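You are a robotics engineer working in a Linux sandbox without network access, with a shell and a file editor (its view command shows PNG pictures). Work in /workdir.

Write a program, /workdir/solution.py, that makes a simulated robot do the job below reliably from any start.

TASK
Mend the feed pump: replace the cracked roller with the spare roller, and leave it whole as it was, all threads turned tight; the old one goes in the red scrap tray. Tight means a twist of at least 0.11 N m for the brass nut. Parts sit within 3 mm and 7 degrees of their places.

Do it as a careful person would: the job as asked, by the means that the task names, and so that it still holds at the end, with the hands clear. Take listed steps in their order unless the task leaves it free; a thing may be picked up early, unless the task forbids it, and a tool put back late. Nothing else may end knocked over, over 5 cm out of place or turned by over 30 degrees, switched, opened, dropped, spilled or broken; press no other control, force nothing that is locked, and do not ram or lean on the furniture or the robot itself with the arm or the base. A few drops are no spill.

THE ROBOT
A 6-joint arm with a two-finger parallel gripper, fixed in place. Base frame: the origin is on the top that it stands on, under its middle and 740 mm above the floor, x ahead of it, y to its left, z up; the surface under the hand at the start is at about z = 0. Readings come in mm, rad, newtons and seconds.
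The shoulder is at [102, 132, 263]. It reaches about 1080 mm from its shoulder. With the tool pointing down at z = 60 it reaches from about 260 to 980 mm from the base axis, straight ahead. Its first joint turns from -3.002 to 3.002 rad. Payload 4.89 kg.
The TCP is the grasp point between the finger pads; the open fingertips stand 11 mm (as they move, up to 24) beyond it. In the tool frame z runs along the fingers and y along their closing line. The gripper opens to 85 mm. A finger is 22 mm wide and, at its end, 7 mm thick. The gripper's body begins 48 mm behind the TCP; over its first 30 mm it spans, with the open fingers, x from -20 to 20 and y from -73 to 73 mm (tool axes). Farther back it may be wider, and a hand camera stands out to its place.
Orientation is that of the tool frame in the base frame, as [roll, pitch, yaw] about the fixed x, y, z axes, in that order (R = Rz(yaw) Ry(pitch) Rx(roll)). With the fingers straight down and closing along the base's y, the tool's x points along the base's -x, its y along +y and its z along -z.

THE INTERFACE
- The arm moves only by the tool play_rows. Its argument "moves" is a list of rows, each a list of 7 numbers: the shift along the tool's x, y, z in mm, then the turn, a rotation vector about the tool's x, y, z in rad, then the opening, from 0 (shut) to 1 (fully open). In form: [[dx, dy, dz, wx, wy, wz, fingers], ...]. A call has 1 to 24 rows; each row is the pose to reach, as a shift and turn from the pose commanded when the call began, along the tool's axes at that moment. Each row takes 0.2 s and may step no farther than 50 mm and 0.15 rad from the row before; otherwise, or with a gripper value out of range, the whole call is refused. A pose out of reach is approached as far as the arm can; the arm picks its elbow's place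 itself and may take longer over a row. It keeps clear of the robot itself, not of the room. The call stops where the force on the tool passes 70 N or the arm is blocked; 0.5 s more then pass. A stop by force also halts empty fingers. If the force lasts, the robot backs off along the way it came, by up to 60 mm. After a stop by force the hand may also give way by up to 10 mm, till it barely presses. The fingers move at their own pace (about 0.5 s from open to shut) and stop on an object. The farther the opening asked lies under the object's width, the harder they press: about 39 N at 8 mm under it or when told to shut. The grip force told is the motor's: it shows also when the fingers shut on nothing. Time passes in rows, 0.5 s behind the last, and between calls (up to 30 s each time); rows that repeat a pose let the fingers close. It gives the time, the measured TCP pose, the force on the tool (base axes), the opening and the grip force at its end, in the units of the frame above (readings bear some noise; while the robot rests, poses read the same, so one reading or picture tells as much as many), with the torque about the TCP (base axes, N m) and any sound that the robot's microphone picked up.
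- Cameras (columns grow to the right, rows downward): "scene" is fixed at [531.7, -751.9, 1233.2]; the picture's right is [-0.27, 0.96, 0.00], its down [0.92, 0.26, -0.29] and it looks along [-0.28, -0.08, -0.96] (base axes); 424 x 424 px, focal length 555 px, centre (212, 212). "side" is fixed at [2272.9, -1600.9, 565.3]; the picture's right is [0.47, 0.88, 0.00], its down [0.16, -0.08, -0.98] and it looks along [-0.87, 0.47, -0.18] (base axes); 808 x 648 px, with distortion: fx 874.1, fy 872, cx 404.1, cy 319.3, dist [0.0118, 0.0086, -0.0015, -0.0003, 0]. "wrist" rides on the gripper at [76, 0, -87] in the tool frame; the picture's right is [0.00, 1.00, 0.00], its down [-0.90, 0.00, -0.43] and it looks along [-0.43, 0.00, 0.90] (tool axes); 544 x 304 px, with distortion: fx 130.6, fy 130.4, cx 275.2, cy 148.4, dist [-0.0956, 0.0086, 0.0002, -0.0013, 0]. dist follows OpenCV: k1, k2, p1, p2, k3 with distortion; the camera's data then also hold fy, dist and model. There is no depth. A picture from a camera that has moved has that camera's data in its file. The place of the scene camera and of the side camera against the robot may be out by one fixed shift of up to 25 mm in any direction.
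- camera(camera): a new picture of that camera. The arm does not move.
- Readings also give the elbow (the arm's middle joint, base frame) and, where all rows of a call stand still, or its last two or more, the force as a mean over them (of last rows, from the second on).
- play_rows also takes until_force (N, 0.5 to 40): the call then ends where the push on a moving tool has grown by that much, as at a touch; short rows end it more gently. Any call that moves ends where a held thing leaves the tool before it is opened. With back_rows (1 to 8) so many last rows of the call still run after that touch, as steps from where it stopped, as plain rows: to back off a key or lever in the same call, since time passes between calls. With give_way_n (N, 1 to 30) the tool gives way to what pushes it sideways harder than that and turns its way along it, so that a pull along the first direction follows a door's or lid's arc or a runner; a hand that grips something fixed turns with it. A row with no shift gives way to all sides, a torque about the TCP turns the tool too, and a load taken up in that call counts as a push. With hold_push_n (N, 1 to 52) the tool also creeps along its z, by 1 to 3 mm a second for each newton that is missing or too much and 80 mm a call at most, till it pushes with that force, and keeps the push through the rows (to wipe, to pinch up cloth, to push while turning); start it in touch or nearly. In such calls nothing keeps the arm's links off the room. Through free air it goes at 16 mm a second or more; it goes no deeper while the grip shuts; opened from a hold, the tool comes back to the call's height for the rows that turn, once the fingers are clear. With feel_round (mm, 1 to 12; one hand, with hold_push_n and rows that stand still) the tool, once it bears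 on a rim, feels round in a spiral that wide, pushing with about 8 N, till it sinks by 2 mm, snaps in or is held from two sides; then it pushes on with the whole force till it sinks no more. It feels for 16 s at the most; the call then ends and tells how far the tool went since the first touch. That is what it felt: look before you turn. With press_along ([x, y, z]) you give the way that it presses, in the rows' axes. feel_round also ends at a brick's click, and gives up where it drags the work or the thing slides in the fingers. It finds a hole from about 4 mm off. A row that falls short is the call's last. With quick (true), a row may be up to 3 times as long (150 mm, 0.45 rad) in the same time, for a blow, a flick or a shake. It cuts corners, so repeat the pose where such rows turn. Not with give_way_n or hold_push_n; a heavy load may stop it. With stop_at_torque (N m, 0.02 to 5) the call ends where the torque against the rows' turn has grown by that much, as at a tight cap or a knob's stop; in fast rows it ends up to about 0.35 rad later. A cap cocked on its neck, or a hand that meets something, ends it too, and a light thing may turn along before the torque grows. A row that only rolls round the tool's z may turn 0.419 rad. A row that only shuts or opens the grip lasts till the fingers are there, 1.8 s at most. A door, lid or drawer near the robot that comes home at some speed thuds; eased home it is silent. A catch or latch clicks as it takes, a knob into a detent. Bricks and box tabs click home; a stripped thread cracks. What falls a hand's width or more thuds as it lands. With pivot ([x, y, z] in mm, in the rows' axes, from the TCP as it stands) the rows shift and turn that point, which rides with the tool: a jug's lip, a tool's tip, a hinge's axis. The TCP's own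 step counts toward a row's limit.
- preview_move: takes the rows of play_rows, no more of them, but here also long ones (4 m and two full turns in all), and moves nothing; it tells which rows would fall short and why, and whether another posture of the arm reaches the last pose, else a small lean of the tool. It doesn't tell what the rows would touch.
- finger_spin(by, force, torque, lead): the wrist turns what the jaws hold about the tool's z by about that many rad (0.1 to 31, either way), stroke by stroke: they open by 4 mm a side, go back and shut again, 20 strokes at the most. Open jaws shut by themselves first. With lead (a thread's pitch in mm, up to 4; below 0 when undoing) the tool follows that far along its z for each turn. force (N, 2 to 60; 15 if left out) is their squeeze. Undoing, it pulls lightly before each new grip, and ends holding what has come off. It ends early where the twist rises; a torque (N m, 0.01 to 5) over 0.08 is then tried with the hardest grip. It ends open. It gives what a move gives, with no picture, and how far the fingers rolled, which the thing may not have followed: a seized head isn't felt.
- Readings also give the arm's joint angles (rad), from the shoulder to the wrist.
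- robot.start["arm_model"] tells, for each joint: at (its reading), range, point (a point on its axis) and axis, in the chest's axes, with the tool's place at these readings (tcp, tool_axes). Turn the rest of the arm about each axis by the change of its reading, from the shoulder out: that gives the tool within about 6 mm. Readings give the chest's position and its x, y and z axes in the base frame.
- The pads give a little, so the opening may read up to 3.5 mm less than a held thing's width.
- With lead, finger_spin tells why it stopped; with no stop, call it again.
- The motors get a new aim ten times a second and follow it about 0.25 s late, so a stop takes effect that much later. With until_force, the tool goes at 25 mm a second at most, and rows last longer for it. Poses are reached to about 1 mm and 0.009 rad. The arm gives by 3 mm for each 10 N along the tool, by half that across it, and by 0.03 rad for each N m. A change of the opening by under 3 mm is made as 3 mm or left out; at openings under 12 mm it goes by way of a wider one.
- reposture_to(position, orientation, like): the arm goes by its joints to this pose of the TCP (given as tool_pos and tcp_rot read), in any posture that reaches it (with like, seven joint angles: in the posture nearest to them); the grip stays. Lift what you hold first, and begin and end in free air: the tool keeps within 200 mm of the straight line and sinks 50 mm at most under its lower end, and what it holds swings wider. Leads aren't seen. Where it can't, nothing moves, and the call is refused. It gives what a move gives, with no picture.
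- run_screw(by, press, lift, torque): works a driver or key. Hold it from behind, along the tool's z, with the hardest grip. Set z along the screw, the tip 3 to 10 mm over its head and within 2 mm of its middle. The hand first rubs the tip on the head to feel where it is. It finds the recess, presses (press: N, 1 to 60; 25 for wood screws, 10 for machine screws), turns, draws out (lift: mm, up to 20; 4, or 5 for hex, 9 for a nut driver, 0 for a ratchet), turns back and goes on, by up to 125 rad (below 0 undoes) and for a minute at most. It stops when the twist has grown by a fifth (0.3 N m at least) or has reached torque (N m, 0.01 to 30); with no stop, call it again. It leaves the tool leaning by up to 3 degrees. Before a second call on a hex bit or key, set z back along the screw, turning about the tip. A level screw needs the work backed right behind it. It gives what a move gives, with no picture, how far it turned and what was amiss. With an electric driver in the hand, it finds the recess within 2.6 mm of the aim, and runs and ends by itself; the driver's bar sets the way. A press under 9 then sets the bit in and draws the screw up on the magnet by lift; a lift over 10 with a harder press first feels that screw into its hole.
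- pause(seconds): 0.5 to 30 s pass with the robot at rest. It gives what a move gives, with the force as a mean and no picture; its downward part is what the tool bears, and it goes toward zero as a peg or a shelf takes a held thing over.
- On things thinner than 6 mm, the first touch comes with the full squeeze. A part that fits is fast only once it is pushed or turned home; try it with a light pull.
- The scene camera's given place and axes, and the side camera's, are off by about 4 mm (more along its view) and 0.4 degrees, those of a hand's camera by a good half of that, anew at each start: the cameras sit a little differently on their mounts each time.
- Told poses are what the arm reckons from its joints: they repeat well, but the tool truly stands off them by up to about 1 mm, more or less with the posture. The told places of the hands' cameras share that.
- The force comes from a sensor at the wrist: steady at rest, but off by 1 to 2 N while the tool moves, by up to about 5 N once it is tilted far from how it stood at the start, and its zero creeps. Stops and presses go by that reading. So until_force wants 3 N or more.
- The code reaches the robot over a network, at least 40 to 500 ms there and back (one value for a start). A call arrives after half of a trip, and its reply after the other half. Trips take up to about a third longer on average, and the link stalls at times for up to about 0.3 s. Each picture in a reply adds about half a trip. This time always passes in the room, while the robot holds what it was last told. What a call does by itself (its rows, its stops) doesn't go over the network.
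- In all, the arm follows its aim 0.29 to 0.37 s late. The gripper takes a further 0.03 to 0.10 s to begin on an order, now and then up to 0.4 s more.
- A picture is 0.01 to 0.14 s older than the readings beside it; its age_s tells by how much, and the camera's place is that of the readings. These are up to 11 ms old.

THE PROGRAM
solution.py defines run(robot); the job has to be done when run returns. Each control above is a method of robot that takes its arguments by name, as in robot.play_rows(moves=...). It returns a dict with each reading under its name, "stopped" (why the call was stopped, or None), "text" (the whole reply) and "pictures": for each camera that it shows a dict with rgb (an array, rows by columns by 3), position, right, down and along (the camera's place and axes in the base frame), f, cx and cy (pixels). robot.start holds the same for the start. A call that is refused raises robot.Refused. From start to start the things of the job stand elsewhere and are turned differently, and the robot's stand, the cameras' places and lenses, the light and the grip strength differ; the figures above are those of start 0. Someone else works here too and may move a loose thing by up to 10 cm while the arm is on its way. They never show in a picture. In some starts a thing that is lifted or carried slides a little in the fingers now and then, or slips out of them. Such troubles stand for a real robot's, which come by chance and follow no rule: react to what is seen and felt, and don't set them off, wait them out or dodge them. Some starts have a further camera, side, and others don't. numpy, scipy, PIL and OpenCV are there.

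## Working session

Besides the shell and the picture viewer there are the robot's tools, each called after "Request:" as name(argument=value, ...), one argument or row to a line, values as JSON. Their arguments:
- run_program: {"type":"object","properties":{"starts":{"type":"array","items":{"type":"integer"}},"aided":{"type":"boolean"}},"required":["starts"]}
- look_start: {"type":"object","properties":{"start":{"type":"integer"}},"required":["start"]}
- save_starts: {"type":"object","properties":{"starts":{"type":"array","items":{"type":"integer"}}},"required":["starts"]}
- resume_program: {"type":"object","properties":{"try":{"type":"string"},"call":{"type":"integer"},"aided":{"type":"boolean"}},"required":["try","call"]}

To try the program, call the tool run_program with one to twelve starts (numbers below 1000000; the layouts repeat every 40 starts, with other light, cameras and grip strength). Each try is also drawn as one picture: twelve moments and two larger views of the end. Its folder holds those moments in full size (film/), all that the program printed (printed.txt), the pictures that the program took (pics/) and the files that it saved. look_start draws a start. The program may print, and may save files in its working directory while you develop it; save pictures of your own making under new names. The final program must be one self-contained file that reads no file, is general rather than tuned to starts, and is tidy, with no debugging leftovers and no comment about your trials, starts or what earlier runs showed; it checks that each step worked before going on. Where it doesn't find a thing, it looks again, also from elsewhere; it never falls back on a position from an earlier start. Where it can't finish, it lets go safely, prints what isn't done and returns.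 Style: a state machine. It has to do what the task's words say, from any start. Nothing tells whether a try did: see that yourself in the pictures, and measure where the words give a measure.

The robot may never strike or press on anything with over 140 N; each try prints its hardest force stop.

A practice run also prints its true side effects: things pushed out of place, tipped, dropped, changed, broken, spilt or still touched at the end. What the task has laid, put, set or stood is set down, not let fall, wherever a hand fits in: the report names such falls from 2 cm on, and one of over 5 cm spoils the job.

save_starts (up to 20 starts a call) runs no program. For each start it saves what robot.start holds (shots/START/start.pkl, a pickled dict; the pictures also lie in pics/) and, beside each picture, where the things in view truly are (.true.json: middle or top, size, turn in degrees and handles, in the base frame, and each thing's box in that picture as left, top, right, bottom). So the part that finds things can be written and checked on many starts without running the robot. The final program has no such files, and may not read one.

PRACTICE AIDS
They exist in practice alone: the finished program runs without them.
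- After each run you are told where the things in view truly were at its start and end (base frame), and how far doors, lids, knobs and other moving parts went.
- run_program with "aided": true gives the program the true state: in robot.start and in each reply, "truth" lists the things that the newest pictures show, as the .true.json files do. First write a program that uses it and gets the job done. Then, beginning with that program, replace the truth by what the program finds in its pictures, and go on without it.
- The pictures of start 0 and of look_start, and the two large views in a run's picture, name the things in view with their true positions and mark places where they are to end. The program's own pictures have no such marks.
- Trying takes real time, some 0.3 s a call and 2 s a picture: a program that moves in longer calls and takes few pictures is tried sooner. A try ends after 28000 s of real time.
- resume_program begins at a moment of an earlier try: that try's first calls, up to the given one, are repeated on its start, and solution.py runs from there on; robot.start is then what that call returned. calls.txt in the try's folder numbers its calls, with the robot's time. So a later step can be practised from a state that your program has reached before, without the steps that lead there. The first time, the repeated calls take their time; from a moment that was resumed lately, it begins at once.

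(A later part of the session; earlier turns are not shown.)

```bash
cd /workdir; cat > /tmp/s.py <<'E'
import pickle,json,numpy as np
from PIL import Image
for s in range(40):
    try: d=pickle.load(open(f'shots/{s}/start.pkl','rb'))
    except: continue
    t=json.load(open(f'shots/{s}/pics/000_scene.true.json'))['things']
    print(s,d['tool_pos'],d['tcp_rot'],list(d['pictures']),d['pictures']['scene']['position'],d['pictures']['scene']['f'],d['pictures']['scene']['rgb'].shape,d['chest position'], d['pictures']['wrist']['f'])
    print('    ',[(x['name'][:12],x.get('centre',x.get('top')),x['yaw']) for x in t])
E
python3 /tmp/s.py
```

```text
0 [598.5, -29.3, 353.1] [3.14, 0.002, 3.142] ['scene', 'wrist', 'side'] [ 531.7 -751.9 1233.2] 554.9 (424, 424, 3) [-0.0, -0.1, 263.0] 130.6
     [('spare roller', [64.0, -834.0, 10.0], -148.0), ('roller retai', [215.0, -766.0, 95.0], 0.0), ('brass nut', [215.0, -760.0, 110.0], 0.0), ('pump cover', [215.0, -760.0, 98.0], 0.0), ('cracked roll', [215.0, -783.0, 77.0], 0.0), ('red scrap tr', [485.0, -765.0, 4.0], 0.0), ('thumb nut', [447.0, -200.0, 8.0], 180.0)]
1 [342.2, -327.1, 289.8] [-3.14, 0.0, -3.14] ['scene', 'wrist', 'side'] [1737.9 -239.6  554.9] 582.5 (424, 424, 3) [-0.0, -0.2, 262.9] 130.6
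     [('spare roller', [554.0, -598.0, 10.0], 36.0), ('pump roller', [660.0, -399.0, 77.0], 45.0), ('pump roller', [632.0, -427.0, 77.0], 45.0), ('roller retai', [658.0, -425.0, 95.0], 45.0), ('brass nut', [654.0, -421.0, 110.0], 45.0), ('pump cover', [654.0, -421.0, 98.0], 45.0), ('cracked roll', [670.0, -437.0, 77.0], 45.0), ('red scrap tr', [848.0, -234.0, 4.0], 45.0), ('air sparger', [312.0, -275.0, 71.0], -135.0), ('acidity prob', [278.0, -308.0, 61.0], -135.0), ('harvest tube', [261.0, -257.0, 63.0], -135.0), ('oxygen probe', [244.0, -342.0, 61.0], -135.0), ('stirrer shaf', [227.0, -291.0, 72.0], -135.0), ('temperature ', [210.0, -376.0, 61.0], -135.0), ('exhaust cond', [193.0, -325.0, 54.0], -135.0), ('probe holder', [244.0, -308.0, 18.0], -135.0)]
2 [374.9, -424.7, 339.8] [-3.14, 0.0, -3.141] ['scene', 'wrist', 'side'] [ 1175.9 -1356.5   529.3] 579.9 (424, 424, 3) [-0.1, 0.3, 263.1] 130.6
     [('spare roller', [64.0, -795.0, 10.0], 118.0), ('pump roller', [285.0, -698.0, 77.0], 0.0), ('pump roller', [245.0, -698.0, 77.0], 0.0), ('roller retai', [265.0, -715.0, 95.0], 0.0), ('brass nut', [265.0, -710.0, 110.0], 0.0), ('pump cover', [265.0, -710.0, 98.0], 0.0), ('cracked roll', [265.0, -733.0, 77.0], 0.0), ('red scrap tr', [535.0, -715.0, 4.0], 0.0), ('fermenter le', [430.0, -513.0, 133.0], 180.0), ('air sparger', [126.0, -365.0, 71.0], 180.0), ('fermenter ve', [255.0, -250.0, 68.0], -180.0), ('harvest tube', [103.0, -316.0, 63.0], -180.0), ('head plate', [565.0, -295.0, 16.0], 180.0), ('acidity prob', [79.0, -364.0, 61.0], 180.0), ('stirrer shaf', [55.0, -316.0, 72.0], -180.0), ('feed pump', [265.0, -716.0, 57.0], 0.0)]
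3 [307.5, 412.2, 379.3] [3.141, 0.002, -3.138] ['scene', 'wrist', 'side'] [1235.7  632.3  744.5] 338.3 (424, 424, 3) [0.1, -0.0, 263.0] 130.6
     [('spare roller', [805.0, -43.0, 10.0], 43.0), ('pump roller', [748.0, 185.0, 77.0], 90.0), ('pump roller', [748.0, 145.0, 77.0], 90.0), ('roller retai', [766.0, 165.0, 95.0], 90.0), ('brass nut', [760.0, 165.0, 110.0], 90.0), ('pump cover', [760.0, 165.0, 98.0], 90.0), ('cracked roll', [783.0, 165.0, 77.0], 90.0), ('red scrap tr', [765.0, 435.0, 4.0], 90.0), ('head plate', [345.0, 465.0, 16.0], -90.0), ('thumb nut', [200.0, 397.0, 8.0], -90.0), ('fermenter le', [564.0, 330.0, 133.0], -90.0), ('fermenter ve', [300.0, 155.0, 68.0], -90.0), ('impeller', [172.0, 215.0, 9.0], -90.0)]
4 [547.1, 225.4, 333.6] [3.141, 0.0, 3.141] ['scene', 'wrist', 'side'] [1219.7  485.7  882.3] 467.0 (424, 424, 3) [0.2, 0.1, 263.1] 130.6
     [('spare roller', [903.0, 107.0, 10.0], -76.0), ('pump roller', [749.0, 185.0, 77.0], 90.0), ('pump roller', [749.0, 145.0, 77.0], 90.0), ('roller retai', [766.0, 165.0, 95.0], 90.0), ('brass nut', [760.0, 165.0, 110.0], 90.0), ('pump cover', [760.0, 165.0, 98.0], 90.0), ('cracked roll', [783.0, 165.0, 77.0], 90.0), ('red scrap tr', [765.0, 435.0, 4.0], 90.0), ('fermenter le', [564.0, 330.0, 133.0], -90.0), ('air sparger', [415.0, 26.0, 71.0], -90.0), ('feed pump', [766.0, 165.0, 57.0], 90.0), ('harvest tube', [366.0, 3.0, 63.0], -90.0), ('acidity prob', [414.0, -21.0, 61.0], -90.0), ('fermenter ve', [300.0, 155.0, 68.0], -90.0), ('oxygen probe', [414.0, -69.0, 61.0], -90.0), ('stirrer shaf', [366.0, -45.0, 72.0], -90.0)]
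5 [590.2, -55.5, 353.2] [-3.141, 0.0, 3.141] ['scene', 'wrist', 'side'] [ 524.1 -736.3 1258.5] 568.8 (424, 424, 3) [-0.0, 0.0, 262.8] 130.6
     [('spare roller', [100.0, -885.0, 10.0], 31.0), ('pump roller', [185.0, -749.0, 77.0], 0.0), ('roller retai', [165.0, -766.0, 95.0], 0.0), ('brass nut', [165.0, -760.0, 110.0], 0.0), ('pump cover', [165.0, -760.0, 98.0], 0.0), ('cracked roll', [165.0, -783.0, 77.0], 0.0), ('red scrap tr', [435.0, -765.0, 4.0], 0.0), ('thumb nut', [397.0, -200.0, 8.0], 180.0)]
6 [427.1, -133.3, 339.9] [-3.14, 0.0, 3.14] ['scene', 'wrist', 'side'] [1537.4 -512.3  891. ] 561.2 (424, 424, 3) [-0.1, 0.0, 263.0] 130.6
     [('spare roller', [527.0, -645.0, 10.0], -78.0), ('pump roller', [625.0, -434.0, 77.0], 45.0), ('pump roller', [596.0, -462.0, 77.0], 45.0), ('roller retai', [623.0, -460.0, 95.0], 45.0), ('brass nut', [619.0, -456.0, 110.0], 45.0), ('pump cover', [619.0, -456.0, 98.0], 45.0), ('cracked roll', [635.0, -472.0, 77.0], 45.0), ('red scrap tr', [813.0, -269.0, 4.0], 45.0), ('fermenter le', [597.0, -201.0, 133.0], -135.0), ('air sparger', [277.0, -311.0, 71.0], -135.0), ('fermenter ve', [286.0, -138.0, 68.0], -135.0), ('harvest tube', [225.0, -292.0, 63.0], -135.0), ('acidity prob', [242.0, -343.0, 61.0], -135.0), ('head plate', [537.0, 49.0, 16.0], -135.0), ('impeller', [238.0, -5.0, 9.0], -135.0), ('stirrer shaf', [192.0, -326.0, 72.0], -135.0)]
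7 [40.2, -526.5, 329.9] [-3.142, 0.0, -3.142] ['scene', 'wrist', 'side'] [  529.5 -1282.3   782.9] 443.2 (424, 424, 3) [-0.0, 0.0, 263.0] 130.6
     [('spare roller', [47.0, -860.0, 10.0], -165.0), ('pump roller', [185.0, -749.0, 77.0], 0.0), ('pump roller', [145.0, -749.0, 77.0], 0.0), ('roller retai', [165.0, -766.0, 95.0], 0.0), ('brass nut', [165.0, -760.0, 110.0], 0.0), ('pump cover', [165.0, -760.0, 98.0], 0.0), ('cracked roll', [165.0, -783.0, 77.0], 0.0), ('red scrap tr', [435.0, -765.0, 4.0], 0.0), ('air sparger', [26.0, -415.0, 71.0], 180.0), ('acidity prob', [-21.0, -414.0, 61.0], 180.0), ('harvest tube', [3.0, -366.0, 63.0], -180.0), ('pump leaflet', [-117.0, -572.0, 133.0], -4.0), ('oxygen probe', [-69.0, -414.0, 61.0], 180.0), ('stirrer shaf', [-45.0, -366.0, 72.0], -180.0), ('temperature ', [-117.0, -414.0, 61.0], 180.0), ('exhaust cond', [-93.0, -366.0, 54.0], -180.0)]
8 [383.4, -355.4, 375.9] [3.142, 0.0, 3.141] ['scene', 'wrist', 'side'] [1489.4 -396.8  480.9] 517.9 (424, 424, 3) [-0.1, -0.1, 262.9] 130.6
     [('spare roller', [605.0, -413.0, 10.0], 40.0), ('pump roller', [731.0, -328.0, 77.0], 45.0), ('pump roller', [703.0, -356.0, 77.0], 45.0), ('roller retai', [729.0, -354.0, 95.0], 45.0), ('brass nut', [725.0, -350.0, 110.0], 45.0), ('pump cover', [725.0, -350.0, 98.0], 45.0), ('cracked roll', [741.0, -366.0, 77.0], 45.0), ('red scrap tr', [919.0, -163.0, 4.0], 45.0), ('pump leaflet', [382.0, -434.0, 133.0], 47.0), ('air sparger', [383.0, -204.0, 71.0], -135.0), ('oxygen probe', [315.0, -271.0, 61.0], -135.0), ('temperature ', [281.0, -305.0, 61.0], -135.0), ('acidity prob', [349.0, -237.0, 61.0], -135.0), ('harvest tube', [332.0, -186.0, 63.0], -135.0), ('stirrer shaf', [298.0, -220.0, 72.0], -135.0), ('exhaust cond', [264.0, -254.0, 54.0], -135.0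)]
9 [380.6, -488.7, 273.8] [-3.142, 0.0, -3.141] ['scene', 'wrist', 'side'] [  760.4 -1356.5   368.5] 432.4 (424, 424, 3) [0.0, 0.0, 263.0] 130.6
     [('spare roller', [116.0, -835.0, 10.0], 58.0), ('pump roller', [235.0, -749.0, 77.0], 0.0), ('pump roller', [195.0, -749.0, 77.0], 0.0), ('roller retai', [215.0, -766.0, 95.0], 0.0), ('brass nut', [215.0, -760.0, 110.0], 0.0), ('pump cover', [215.0, -760.0, 98.0], 0.0), ('cracked roll', [215.0, -783.0, 77.0], 0.0), ('red scrap tr', [485.0, -765.0, 4.0], 0.0), ('fermenter le', [380.0, -564.0, 133.0], 180.0), ('head plate', [515.0, -345.0, 16.0], 180.0), ('fermenter ve', [205.0, -300.0, 68.0], -180.0), ('air sparger', [76.0, -415.0, 71.0], 180.0), ('thumb nut', [447.0, -200.0, 8.0], 180.0), ('harvest tube', [53.0, -366.0, 63.0], -180.0), ('feed pump', [215.0, -766.0, 57.0], 0.0), ('scrap tray', [485.0, -765.0, 11.0], 0.0)]
10 [299.0, -383.4, 304.2] [-3.141, 0.0, -3.142] ['scene', 'wrist', 'side'] [ 399.7 -494.3  726.6] 187.9 (424, 424, 3) [-0.1, 0.1, 262.9] 130.6
     [('spare roller', [505.0, -660.0, 10.0], 170.0), ('pump roller', [589.0, -469.0, 77.0], 45.0), ('pump roller', [561.0, -497.0, 77.0], 45.0), ('roller retai', [587.0, -496.0, 95.0], 45.0), ('brass nut', [583.0, -492.0, 110.0], 45.0), ('pump cover', [583.0, -492.0, 98.0], 45.0), ('cracked roll', [600.0, -508.0, 77.0], 45.0), ('red scrap tr', [778.0, -304.0, 4.0], 45.0), ('air sparger', [241.0, -346.0, 71.0], -135.0), ('harvest tube', [190.0, -327.0, 63.0], -135.0), ('acidity prob', [207.0, -378.0, 61.0], -135.0), ('oxygen probe', [173.0, -412.0, 61.0], -135.0), ('stirrer shaf', [156.0, -361.0, 72.0], -135.0), ('temperature ', [139.0, -446.0, 61.0], -135.0), ('exhaust cond', [122.0, -395.0, 54.0], -135.0), ('probe holder', [173.0, -378.0, 18.0], -135.0)]
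11 [-190.0, -752.2, 323.8] [-3.142, 0.0, -3.142] ['scene', 'wrist', 'side'] [  698.7 -1310.    725.2] 494.9 (424, 424, 3) [-0.2, -0.2, 263.0] 130.6
     [('spare roller', [100.0, -896.0, 10.0], 149.0), ('pump roller', [185.0, -749.0, 77.0], 0.0), ('pump roller', [145.0, -749.0, 77.0], 0.0), ('roller retai', [165.0, -766.0, 95.0], 0.0), ('brass nut', [165.0, -760.0, 110.0], 0.0), ('pump cover', [165.0, -760.0, 98.0], 0.0), ('cracked roll', [165.0, -783.0, 77.0], 0.0), ('red scrap tr', [435.0, -765.0, 4.0], 0.0), ('pump leaflet', [-137.0, -593.0, 133.0], 3.0)]
12 [425.9, -283.5, 299.6] [-3.14, 0.0, -3.137] ['scene', 'wrist', 'side'] [1421.  -422.8  485.8] 426.6 (424, 424, 3) [-0.0, 0.0, 263.1] 130.6
     [('spare roller', [527.0, -608.0, 10.0], 114.0), ('pump roller', [660.0, -399.0, 77.0], 45.0), ('pump roller', [632.0, -427.0, 77.0], 45.0), ('roller retai', [658.0, -425.0, 95.0], 45.0), ('brass nut', [654.0, -421.0, 110.0], 45.0), ('pump cover', [654.0, -421.0, 98.0], 45.0), ('cracked roll', [670.0, -437.0, 77.0], 45.0), ('red scrap tr', [849.0, -233.0, 4.0], 45.0), ('air sparger', [312.0, -275.0, 71.0], -135.0), ('harvest tube', [261.0, -257.0, 63.0], -135.0), ('acidity prob', [278.0, -308.0, 61.0], -135.0), ('oxygen probe', [244.0, -342.0, 61.0], -135.0), ('stirrer shaf', [227.0, -291.0, 72.0], -135.0), ('fermenter le', [632.0, -165.0, 133.0], -135.0), ('temperature ', [210.0, -375.0, 61.0], -135.0), ('pump leaflet', [325.0, -510.0, 133.0], 42.0)]
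13 [590.2, -56.2, 353.0] [3.141, 0.0, -3.141] ['scene', 'wrist', 'side'] [ 820.7 -485.6 1109.9] 582.5 (424, 424, 3) [0.2, -0.1, 263.0] 130.6
     [('spare roller', [95.0, -887.0, 10.0], -31.0), ('pump roller', [185.0, -749.0, 77.0], 0.0), ('pump roller', [145.0, -749.0, 77.0], 0.0), ('roller retai', [165.0, -766.0, 95.0], 0.0), ('brass nut', [165.0, -760.0, 110.0], 0.0), ('pump cover', [165.0, -760.0, 98.0], 0.0), ('cracked roll', [165.0, -783.0, 77.0], 0.0), ('red scrap tr', [435.0, -765.0, 4.0], 0.0), ('thumb nut', [397.0, -200.0, 8.0], 180.0)]
14 [12.1, -614.8, 367.7] [3.141, 0.0, 3.141] ['scene', 'wrist', 'side'] [  835.4 -1211.3   397.2] 561.7 (424, 424, 3) [0.2, 0.1, 263.0] 130.6
     [('spare roller', [345.0, -754.0, 10.0], -70.0), ('pump roller', [185.0, -749.0, 77.0], 0.0), ('pump roller', [145.0, -749.0, 77.0], 0.0), ('roller retai', [165.0, -766.0, 95.0], 0.0), ('brass nut', [165.0, -760.0, 110.0], 0.0), ('pump cover', [165.0, -760.0, 98.0], 0.0), ('cracked roll', [165.0, -783.0, 77.0], 0.0), ('red scrap tr', [435.0, -765.0, 4.0], 0.0), ('pump leaflet', [-131.0, -588.0, 133.0], -1.0), ('air sparger', [26.0, -415.0, 71.0], 180.0), ('acidity prob', [-21.0, -414.0, 61.0], 180.0), ('oxygen probe', [-69.0, -414.0, 61.0], 180.0), ('harvest tube', [3.0, -366.0, 63.0], -180.0), ('temperature ', [-117.0, -414.0, 61.0], 180.0), ('stirrer shaf', [-45.0, -366.0, 72.0], -180.0), ('feed pump', [165.0, -766.0, 57.0], 0.0)]
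15 [358.5, -499.0, 368.1] [3.136, -0.003, 3.138] ['scene', 'wrist', 'side'] [596.8 529.6 642.5] 548.5 (424, 424, 3) [-0.0, 0.0, 263.1] 130.6
     [('spare roller', [871.0, -112.0, 10.0], 121.0), ('pump roller', [699.0, -165.0, 77.0], 90.0), ('pump roller', [699.0, -205.0, 77.0], 90.0), ('roller retai', [716.0, -185.0, 95.0], 90.0), ('brass nut', [710.0, -185.0, 110.0], 90.0), ('pump cover', [710.0, -185.0, 98.0], 90.0), ('cracked roll', [733.0, -185.0, 77.0], 90.0), ('red scrap tr', [715.0, 85.0, 4.0], 90.0), ('temperature ', [364.0, -467.0, 61.0], -90.0), ('oxygen probe', [364.0, -419.0, 61.0], -90.0), ('stirrer shaf', [316.0, -395.0, 72.0], -90.0), ('exhaust cond', [316.0, -443.0, 54.0], -90.0), ('air sparger', [365.0, -324.0, 71.0], -90.0), ('harvest tube', [316.0, -347.0, 63.0], -90.0), ('acidity prob', [364.0, -371.0, 61.0], -90.0), ('pump leaflet', [548.0, -486.0, 133.0], 90.0)]
16 [291.3, 348.1, 357.8] [-3.142, -0.002, -3.14] ['scene', 'wrist', 'side'] [ 711.4  325.4 1081.6] 441.0 (424, 424, 3) [-0.2, -0.0, 263.1] 130.6
     [('spare roller', [828.0, -1.0, 10.0], -59.0), ('pump roller', [748.0, 185.0, 77.0], 90.0), ('roller retai', [766.0, 165.0, 95.0], 90.0), ('brass nut', [760.0, 165.0, 110.0], 90.0), ('pump cover', [760.0, 165.0, 98.0], 90.0), ('cracked roll', [783.0, 165.0, 77.0], 90.0), ('red scrap tr', [765.0, 435.0, 4.0], 90.0), ('thumb nut', [200.0, 397.0, 8.0], -90.0), ('head plate', [345.0, 465.0, 16.0], -90.0), ('fermenter le', [564.0, 330.0, 133.0], -90.0), ('fermenter ve', [300.0, 155.0, 68.0], -90.0), ('impeller', [172.0, 215.0, 9.0], -90.0), ('spacer sleev', [165.0, 150.0, 10.0], -90.0), ('air sparger', [415.0, 26.0, 71.0], -90.0), ('harvest tube', [366.0, 3.0, 63.0], -90.0)]
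17 [-17.2, -611.2, 363.0] [-3.14, -0.002, -3.142] ['scene', 'wrist', 'side'] [ 627.9 -665.2  812.9] 450.9 (424, 424, 3) [-0.0, -0.1, 262.7] 130.6
     [('spare roller', [223.0, -761.0, 10.0], -35.0), ('pump roller', [135.0, -749.0, 77.0], 0.0), ('pump roller', [95.0, -749.0, 77.0], 0.0), ('roller retai', [115.0, -766.0, 95.0], 0.0), ('brass nut', [115.0, -760.0, 110.0], 0.0), ('pump cover', [115.0, -760.0, 98.0], 0.0), ('cracked roll', [115.0, -783.0, 77.0], 0.0), ('red scrap tr', [385.0, -765.0, 4.0], 0.0), ('pump leaflet', [-168.0, -576.0, 133.0], 1.0), ('air sparger', [-24.0, -415.0, 71.0], 180.0), ('acidity prob', [-71.0, -414.0, 61.0], 180.0), ('oxygen probe', [-119.0, -414.0, 61.0], 180.0), ('harvest tube', [-47.0, -366.0, 63.0], -180.0), ('temperature ', [-167.0, -414.0, 61.0], 180.0), ('feed pump', [115.0, -766.0, 57.0], 0.0), ('stirrer shaf', [-95.0, -366.0, 72.0], -180.0)]
18 [-104.0, -769.1, 270.3] [-3.141, 0.0, 3.141] ['scene', 'wrist', 'side'] [  637.6 -1468.2   618.1] 492.9 (424, 424, 3) [0.0, 0.1, 262.9] 130.6
     [('spare roller', [72.0, -873.0, 10.0], -15.0), ('pump roller', [185.0, -749.0, 77.0], 0.0), ('pump roller', [145.0, -749.0, 77.0], 0.0), ('roller retai', [165.0, -766.0, 95.0], 0.0), ('brass nut', [165.0, -760.0, 110.0], 0.0), ('pump cover', [165.0, -760.0, 98.0], 0.0), ('cracked roll', [165.0, -783.0, 77.0], 0.0), ('red scrap tr', [435.0, -765.0, 4.0], 0.0), ('pump leaflet', [-114.0, -560.0, 133.0], -3.0), ('feed pump', [165.0, -766.0, 57.0], 0.0), ('oxygen probe', [-69.0, -414.0, 61.0], 180.0), ('air sparger', [26.0, -415.0, 71.0], 180.0), ('acidity prob', [-21.0, -414.0, 61.0], 180.0)]
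< truncated lines 39-44 >
...579.0, 133.0], -1.0), ('air sparger', [76.0, -415.0, 71.0], 180.0), ('acidity prob', [29.0, -414.0, 61.0], 180.0), ('oxygen probe', [-19.0, -414.0, 61.0], 180.0), ('harvest tube', [53.0, -366.0, 63.0], -180.0), ('stirrer shaf', [5.0, -366.0, 72.0], -180.0), ('feed pump', [215.0, -766.0, 57.0], 0.0), ('exhaust cond', [-43.0, -366.0, 54.0], -180.0)]
22 [367.3, -265.5, 291.8] [-3.141, 0.002, 3.141] ['scene', 'wrist', 'side'] [  888.9 -1270.5   994.1] 566.2 (424, 424, 3) [-0.1, 0.0, 263.0] 130.6
     [('spare roller', [338.0, -760.0, 10.0], 176.0), ('pump roller', [185.0, -749.0, 77.0], 0.0), ('pump roller', [145.0, -749.0, 77.0], 0.0), ('roller retai', [165.0, -766.0, 95.0], 0.0), ('brass nut', [165.0, -760.0, 110.0], 0.0), ('pump cover', [165.0, -760.0, 98.0], 0.0), ('cracked roll', [165.0, -783.0, 77.0], 0.0), ('red scrap tr', [435.0, -765.0, 4.0], 0.0), ('thumb nut', [397.0, -200.0, 8.0], 180.0), ('head plate', [465.0, -345.0, 16.0], 180.0), ('impeller', [215.0, -172.0, 9.0], 180.0), ('fermenter ve', [155.0, -300.0, 68.0], -180.0), ('fermenter le', [330.0, -564.0, 133.0], 180.0), ('spacer sleev', [150.0, -165.0, 10.0], 180.0), ('impeller', [85.0, -172.0, 9.0], 180.0), ('air sparger', [26.0, -415.0, 71.0], 180.0)]
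23 [399.3, -437.3, 343.7] [-3.141, 0.0, -3.142] ['scene', 'wrist', 'side'] [ 721.5 -313.9  741.7] 509.2 (424, 424, 3) [-0.0, 0.2, 263.1] 130.6
     [('spare roller', [80.0, -733.0, 10.0], 81.0), ('pump roller', [285.0, -698.0, 77.0], 0.0), ('pump roller', [245.0, -698.0, 77.0], 0.0), ('roller retai', [265.0, -715.0, 95.0], 0.0), ('brass nut', [265.0, -710.0, 110.0], 0.0), ('pump cover', [265.0, -710.0, 98.0], 0.0), ('cracked roll', [265.0, -733.0, 77.0], 0.0), ('red scrap tr', [535.0, -715.0, 4.0], 0.0), ('fermenter le', [430.0, -513.0, 133.0], 180.0), ('air sparger', [126.0, -365.0, 71.0], 180.0), ('fermenter ve', [255.0, -250.0, 68.0], -180.0), ('head plate', [565.0, -295.0, 16.0], 180.0), ('harvest tube', [103.0, -316.0, 63.0], -180.0), ('acidity prob', [79.0, -364.0, 61.0], 180.0), ('feed pump', [265.0, -716.0, 57.0], 0.0)]
24 [352.9, -281.3, 344.4] [3.141, 0.0, -3.141] ['scene', 'wrist', 'side'] [ 1168.7 -1376.    474. ] 482.2 (424, 424, 3) [0.0, -0.0, 263.2] 130.6
     [('spare roller', [140.0, -883.0, 10.0], 149.0), ('pump roller', [185.0, -749.0, 77.0], 0.0), ('pump roller', [145.0, -749.0, 77.0], 0.0), ('roller retai', [165.0, -766.0, 95.0], 0.0), ('brass nut', [165.0, -760.0, 110.0], 0.0), ('pump cover', [165.0, -760.0, 98.0], 0.0), ('cracked roll', [165.0, -783.0, 77.0], 0.0), ('red scrap tr', [435.0, -765.0, 4.0], 0.0), ('thumb nut', [397.0, -200.0, 8.0], 180.0), ('head plate', [465.0, -345.0, 16.0], 180.0), ('fermenter ve', [155.0, -300.0, 68.0], -180.0), ('impeller', [215.0, -172.0, 9.0], 180.0), ('fermenter le', [330.0, -564.0, 133.0], 180.0), ('spacer sleev', [150.0, -165.0, 10.0], 180.0), ('air sparger', [26.0, -415.0, 71.0], 180.0), ('harvest tube', [3.0, -366.0, 63.0], -180.0)]
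25 [451.8, -319.6, 290.1] [3.141, 0.0, 3.141] ['scene', 'wrist', 'side'] [ -69.7 -515.1 1103.7] 486.7 (424, 424, 3) [-0.0, -0.1, 263.1] 130.6
     [('spare roller', [66.0, -804.0, 10.0], 179.0), ('pump roller', [185.0, -749.0, 77.0], 0.0), ('roller retai', [165.0, -766.0, 95.0], 0.0), ('brass nut', [165.0, -760.0, 110.0], 0.0), ('pump cover', [165.0, -760.0, 98.0], 0.0), ('cracked roll', [165.0, -783.0, 77.0], 0.0), ('red scrap tr', [435.0, -765.0, 4.0], 0.0), ('head plate', [465.0, -345.0, 16.0], 180.0), ('thumb nut', [397.0, -200.0, 8.0], 180.0), ('fermenter le', [330.0, -564.0, 133.0], 180.0), ('impeller', [215.0, -172.0, 9.0], 180.0), ('fermenter ve', [155.0, -300.0, 68.0], -180.0), ('spacer sleev', [150.0, -165.0, 10.0], 180.0), ('rotor leafle', [696.0, -620.0, 133.0], 90.0)]
26 [85.1, -445.1, 373.8] [-3.142, 0.0, 3.141] ['scene', 'wrist', 'side'] [  817.1 -1170.5   444.6] 506.1 (424, 424, 3) [0.1, 0.1, 263.1] 130.6
     [('spare roller', [34.0, -789.0, 10.0], 116.0), ('pump roller', [185.0, -749.0, 77.0], 0.0), ('pump roller', [145.0, -749.0, 77.0], 0.0), ('roller retai', [165.0, -766.0, 95.0], 0.0), ('brass nut', [165.0, -760.0, 110.0], 0.0), ('pump cover', [165.0, -760.0, 98.0], 0.0), ('cracked roll', [165.0, -783.0, 77.0], 0.0), ('red scrap tr', [435.0, -765.0, 4.0], 0.0), ('air sparger', [26.0, -415.0, 71.0], 180.0), ('harvest tube', [3.0, -366.0, 63.0], -180.0), ('acidity prob', [-21.0, -414.0, 61.0], 180.0), ('stirrer shaf', [-45.0, -366.0, 72.0], -180.0), ('oxygen probe', [-69.0, -414.0, 61.0], 180.0), ('temperature ', [-117.0, -414.0, 61.0], 180.0), ('exhaust cond', [-93.0, -366.0, 54.0], -180.0), ('fermenter ve', [155.0, -300.0, 68.0], -180.0)]
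27 [-197.9, -750.5, 250.4] [-3.14, -0.002, 3.141] ['scene', 'wrist', 'side'] [  516.1 -1211.    877. ] 541.7 (424, 424, 3) [0.0, -0.0, 262.9] 130.6
     [('spare roller', [57.0, -782.0, 10.0], -14.0), ('pump roller', [185.0, -749.0, 77.0], 0.0), ('pump roller', [145.0, -749.0, 77.0], 0.0), ('roller retai', [165.0, -766.0, 95.0], 0.0), ('brass nut', [165.0, -760.0, 110.0], 0.0), ('pump cover', [165.0, -760.0, 98.0], 0.0), ('cracked roll', [165.0, -783.0, 77.0], 0.0), ('red scrap tr', [435.0, -765.0, 4.0], 0.0), ('pump leaflet', [-131.0, -592.0, 133.0], -1.0), ('temperature ', [-117.0, -414.0, 61.0], 180.0), ('oxygen probe', [-69.0, -414.0, 61.0], 180.0), ('acidity prob', [-21.0, -414.0, 61.0], 180.0), ('feed pump', [165.0, -766.0, 57.0], 0.0), ('air sparger', [26.0, -415.0, 71.0], 180.0), ('exhaust cond', [-93.0, -366.0, 54.0], -180.0)]
28 [154.2, -475.2, 364.4] [-3.142, 0.0, 3.141] ['scene', 'wrist', 'side'] [ 953.4 -600.5  766.9] 487.7 (424, 424, 3) [-0.1, 0.1, 263.0] 130.6
     [('spare roller', [283.0, -752.0, 10.0], 88.0), ('pump roller', [377.0, -611.0, 77.0], 45.0), ('pump roller', [349.0, -639.0, 77.0], 45.0), ('roller retai', [375.0, -637.0, 95.0], 45.0), ('brass nut', [371.0, -633.0, 110.0], 45.0), ('pump cover', [371.0, -633.0, 98.0], 45.0), ('cracked roll', [387.0, -649.0, 77.0], 45.0), ('red scrap tr', [566.0, -445.0, 4.0], 45.0), ('air sparger', [29.0, -487.0, 71.0], -135.0), ('harvest tube', [-22.0, -469.0, 63.0], -135.0), ('acidity prob', [-5.0, -520.0, 61.0], -135.0), ('fermenter le', [349.0, -377.0, 133.0], -135.0), ('stirrer shaf', [-56.0, -503.0, 72.0], -135.0), ('oxygen probe', [-39.0, -554.0, 61.0], -135.0), ('pump leaflet', [33.0, -704.0, 133.0], 46.0), ('temperature ', [-73.0, -588.0, 61.0], -135.0)]
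29 [482.1, -145.0, 316.1] [-3.141, 0.0, -3.142] ['scene', 'wrist', 'side'] [1398.1 -434.6  381.6] 435.8 (424, 424, 3) [-0.1, 0.1, 263.0] 130.6
     [('spare roller', [546.0, -585.0, 10.0], -27.0), ('pump roller', [625.0, -434.0, 77.0], 45.0), ('pump roller', [596.0, -462.0, 77.0], 45.0), ('roller retai', [623.0, -460.0, 95.0], 45.0), ('brass nut', [619.0, -456.0, 110.0], 45.0), ('pump cover', [619.0, -456.0, 98.0], 45.0), ('cracked roll', [635.0, -472.0, 77.0], 45.0), ('red scrap tr', [813.0, -269.0, 4.0], 45.0), ('fermenter le', [597.0, -201.0, 133.0], -135.0), ('air sparger', [277.0, -311.0, 71.0], -135.0), ('fermenter ve', [286.0, -138.0, 68.0], -135.0), ('head plate', [537.0, 49.0, 16.0], -135.0), ('harvest tube', [225.0, -292.0, 63.0], -135.0), ('acidity prob', [242.0, -343.0, 61.0], -135.0), ('thumb nut', [387.0, 104.0, 8.0], -135.0), ('impeller', [238.0, -5.0, 9.0], -135.0)]
30 [267.6, -356.5, 289.6] [-3.141, 0.0, 3.141] ['scene', 'wrist', 'side'] [ 732.5 -333.1 1162. ] 579.1 (424, 424, 3) [-0.1, -0.0, 263.0] 130.6
     [('spare roller', [103.0, -946.0, 10.0], -105.0), ('pump roller', [185.0, -749.0, 77.0], 0.0), ('pump roller', [145.0, -749.0, 77.0], 0.0), ('roller retai', [165.0, -766.0, 95.0], 0.0), ('brass nut', [165.0, -760.0, 110.0], 0.0), ('pump cover', [165.0, -760.0, 98.0], 0.0), ('cracked roll', [165.0, -783.0, 77.0], 0.0), ('red scrap tr', [435.0, -765.0, 4.0], 0.0), ('fermenter ve', [155.0, -300.0, 68.0], 180.0), ('fermenter le', [330.0, -564.0, 133.0], 180.0), ('air sparger', [26.0, -415.0, 71.0], 180.0), ('harvest tube', [3.0, -366.0, 63.0], -180.0), ('impeller', [215.0, -172.0, 9.0], 180.0), ('head plate', [465.0, -345.0, 16.0], 180.0), ('thumb nut', [397.0, -200.0, 8.0], 180.0), ('spacer sleev', [150.0, -165.0, 10.0], 180.0)]
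31 [381.7, -515.1, 320.3] [-3.142, 0.0, -3.141] ['scene', 'wrist', 'side'] [908.   72.9 666.5] 478.2 (424, 424, 3) [-0.0, 0.0, 263.0] 130.6
     [('spare roller', [565.0, -645.0, 10.0], -131.0), ('pump roller', [589.0, -469.0, 77.0], 45.0), ('pump roller', [561.0, -497.0, 77.0], 45.0), ('roller retai', [587.0, -496.0, 95.0], 45.0), ('brass nut', [583.0, -491.0, 110.0], 45.0), ('pump cover', [583.0, -491.0, 98.0], 45.0), ('cracked roll', [600.0, -508.0, 77.0], 45.0), ('red scrap tr', [778.0, -304.0, 4.0], 45.0), ('pump leaflet', [249.0, -560.0, 133.0], 43.0), ('air sparger', [241.0, -346.0, 71.0], -135.0), ('acidity prob', [207.0, -378.0, 61.0], -135.0), ('oxygen probe', [173.0, -412.0, 61.0], -135.0), ('feed pump', [588.0, -496.0, 57.0], 45.0), ('temperature ', [139.0, -446.0, 61.0], -135.0), ('harvest tube', [190.0, -327.0, 63.0], -135.0), ('stirrer shaf', [156.0, -361.0, 72.0], -135.0)]
32 [235.4, -449.0, 380.0] [-3.14, 0.002, -3.14] ['scene', 'wrist', 'side'] [1305.8  -73.8  348. ] 503.6 (424, 424, 3) [0.1, -0.0, 263.0] 130.6
     [('spare roller', [504.0, -609.0, 10.0], -168.0), ('pump roller', [625.0, -434.0, 77.0], 45.0), ('pump roller', [597.0, -462.0, 77.0], 45.0), ('roller retai', [623.0, -460.0, 95.0], 45.0), ('brass nut', [619.0, -456.0, 110.0], 45.0), ('pump cover', [619.0, -456.0, 98.0], 45.0), ('cracked roll', [635.0, -472.0, 77.0], 45.0), ('red scrap tr', [813.0, -269.0, 4.0], 45.0), ('air sparger', [277.0, -311.0, 71.0], -135.0), ('temperature ', [175.0, -411.0, 61.0], -135.0), ('oxygen probe', [209.0, -377.0, 61.0], -135.0), ('pump leaflet', [288.0, -551.0, 133.0], 48.0), ('acidity prob', [243.0, -343.0, 61.0], -135.0), ('stirrer shaf', [192.0, -326.0, 72.0], -135.0), ('harvest tube', [226.0, -292.0, 63.0], -135.0), ('exhaust cond', [158.0, -360.0, 54.0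], -135.0)]
33 [-242.3, -737.3, 459.6] [3.141, 0.0, -3.142] ['scene', 'wrist', 'side'] [ 770.4 -612.5  760.1] 371.1 (424, 424, 3) [0.0, -0.1, 263.1] 130.6
     [('spare roller', [313.0, -692.0, 10.0], 46.0), ('pump roller', [185.0, -749.0, 77.0], 0.0), ('pump roller', [145.0, -749.0, 77.0], 0.0), ('roller retai', [165.0, -766.0, 95.0], 0.0), ('brass nut', [165.0, -760.0, 110.0], 0.0), ('pump cover', [165.0, -760.0, 98.0], 0.0), ('cracked roll', [165.0, -783.0, 77.0], 0.0), ('red scrap tr', [435.0, -765.0, 4.0], 0.0), ('pump leaflet', [-109.0, -568.0, 133.0], -1.0)]
34 [350.6, -436.3, 282.9] [-3.141, 0.001, -3.14] ['scene', 'wrist', 'side'] [ 939.6 -409.   983.9] 582.5 (424, 424, 3) [0.1, -0.1, 262.9] 130.6
     [('spare roller', [42.0, -881.0, 10.0], 178.0), ('pump roller', [185.0, -749.0, 77.0], 0.0), ('pump roller', [145.0, -749.0, 77.0], 0.0), ('roller retai', [165.0, -766.0, 95.0], 0.0), ('brass nut', [165.0, -760.0, 110.0], 0.0), ('pump cover', [165.0, -760.0, 98.0], 0.0), ('cracked roll', [165.0, -783.0, 77.0], 0.0), ('red scrap tr', [435.0, -765.0, 4.0], 0.0), ('fermenter le', [330.0, -564.0, 133.0], 180.0), ('head plate', [465.0, -345.0, 16.0], 180.0), ('fermenter ve', [155.0, -300.0, 68.0], -180.0), ('thumb nut', [397.0, -200.0, 8.0], 180.0), ('impeller', [215.0, -172.0, 9.0], 180.0), ('acidity prob', [-21.0, -414.0, 61.0], 180.0), ('spacer sleev', [150.0, -165.0, 10.0], 180.0), ('scrap tray', [435.0, -765.0, 11.0], 0.0)]
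35 [605.2, -177.1, 324.9] [3.142, 0.0, 3.14] ['scene', 'wrist', 'side'] [1370.7 -322.9  707.6] 559.0 (424, 424, 3) [0.0, -0.0, 263.1] 130.6
     [('spare roller', [614.0, -412.0, 10.0], 82.0), ('pump roller', [731.0, -328.0, 77.0], 45.0), ('pump roller', [703.0, -356.0, 77.0], 45.0), ('roller retai', [729.0, -354.0, 95.0], 45.0), ('brass nut', [725.0, -350.0, 110.0], 45.0), ('pump cover', [725.0, -350.0, 98.0], 45.0), ('cracked roll', [741.0, -366.0, 77.0], 45.0), ('red scrap tr', [919.0, -163.0, 4.0], 45.0), ('fermenter le', [703.0, -95.0, 133.0], -135.0), ('air sparger', [383.0, -205.0, 71.0], -135.0), ('feed pump', [729.0, -354.0, 57.0], 45.0), ('harvest tube', [332.0, -186.0, 63.0], -135.0), ('acidity prob', [349.0, -237.0, 61.0], -135.0), ('fermenter ve', [392.0, -32.0, 68.0], -135.0), ('pump leaflet', [395.0, -411.0, 133.0], 45.0), ('oxygen probe', [315.0, -271.0, 61.0], -135.0)]
36 [598.8, -28.4, 353.2] [-3.142, 0.002, -3.142] ['scene', 'wrist', 'side'] [ -55.4 -226.9 1234.5] 569.0 (424, 424, 3) [-0.1, 0.0, 263.0] 130.6
     [('spare roller', [297.0, -744.0, 10.0], -163.0), ('pump roller', [185.0, -749.0, 77.0], 0.0), ('roller retai', [165.0, -766.0, 95.0], 0.0), ('brass nut', [165.0, -760.0, 110.0], 0.0), ('pump cover', [165.0, -760.0, 98.0], 0.0), ('cracked roll', [165.0, -783.0, 77.0], 0.0), ('red scrap tr', [435.0, -765.0, 4.0], 0.0), ('thumb nut', [397.0, -200.0, 8.0], 180.0)]
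37 [600.5, -230.3, 323.9] [3.141, 0.0, -3.14] ['scene', 'wrist', 'side'] [1151.2  765.6  667.2] 486.3 (424, 424, 3) [0.1, -0.1, 263.1] 130.6
     [('spare roller', [838.0, -2.0, 10.0], 33.0), ('pump roller', [748.0, 185.0, 77.0], 90.0), ('pump roller', [748.0, 145.0, 77.0], 90.0), ('roller retai', [766.0, 165.0, 95.0], 90.0), ('brass nut', [760.0, 165.0, 110.0], 90.0), ('pump cover', [760.0, 165.0, 98.0], 90.0), ('cracked roll', [783.0, 165.0, 77.0], 90.0), ('red scrap tr', [765.0, 435.0, 4.0], 90.0), ('pump leaflet', [569.0, -116.0, 133.0], 93.0), ('temperature ', [414.0, -117.0, 61.0], -90.0), ('oxygen probe', [414.0, -69.0, 61.0], -90.0), ('acidity prob', [414.0, -21.0, 61.0], -90.0), ('exhaust cond', [366.0, -93.0, 54.0], -90.0), ('air sparger', [415.0, 26.0, 71.0], -90.0), ('stirrer shaf', [366.0, -45.0, 72.0], -90.0), ('harvest tube', [366.0, 3.0, 63.0], -90.0)]
38 [620.9, 113.9, 352.6] [3.14, 0.0, 3.142] ['scene', 'wrist', 'side'] [1000.8   21.9  961.9] 582.5 (424, 424, 3) [0.0, 0.0, 263.0] 130.6
     [('spare roller', [204.0, -789.0, 10.0], 177.0), ('pump roller', [377.0, -611.0, 77.0], 45.0), ('pump roller', [349.0, -639.0, 77.0], 45.0), ('roller retai', [375.0, -637.0, 95.0], 45.0), ('brass nut', [371.0, -633.0, 110.0], 45.0), ('pump cover', [371.0, -633.0, 98.0], 45.0), ('cracked roll', [387.0, -649.0, 77.0], 45.0), ('red scrap tr', [566.0, -445.0, 4.0], 45.0), ('rotor leafle', [648.0, -158.0, 133.0], 135.0)]
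39 [587.7, -62.9, 353.6] [-3.14, 0.001, 3.142] ['scene', 'wrist', 'side'] [ 819.5 -468.7 1104. ] 582.5 (424, 424, 3) [-0.1, -0.0, 262.9] 130.6
     [('spare roller', [33.0, -891.0, 10.0], 122.0), ('pump roller', [185.0, -749.0, 77.0], 0.0), ('pump roller', [145.0, -749.0, 77.0], 0.0), ('roller retai', [165.0, -766.0, 95.0], 0.0), ('brass nut', [165.0, -760.0, 110.0], 0.0), ('pump cover', [165.0, -760.0, 98.0], 0.0), ('cracked roll', [165.0, -783.0, 77.0], 0.0), ('red scrap tr', [435.0, -765.0, 4.0], 0.0), ('thumb nut', [397.0, -200.0, 8.0], 180.0)]
```

```bash
cd /workdir; mkdir -p dev; cat > dev/mont.py <<'E'
import pickle,json,numpy as np
from PIL import Image, ImageDraw
for k in range(4):
    M=Image.new('RGB',(424*4,424*3))
    for i in range(10):
        s=k*10+i
        d=pickle.load(open(f'shots/{s}/start.pkl','rb'))
        im=Image.fromarray(d['pictures']['scene']['rgb']); ImageDraw.Draw(im).text((5,5),str(s),fill=(255,255,0))
        M.paste(im,(424*(i%4),424*(i//4)))
    M.save(f'/tmp/scene{k}.png')
E
python3 dev/mont.py
```

```text
(no output)
```

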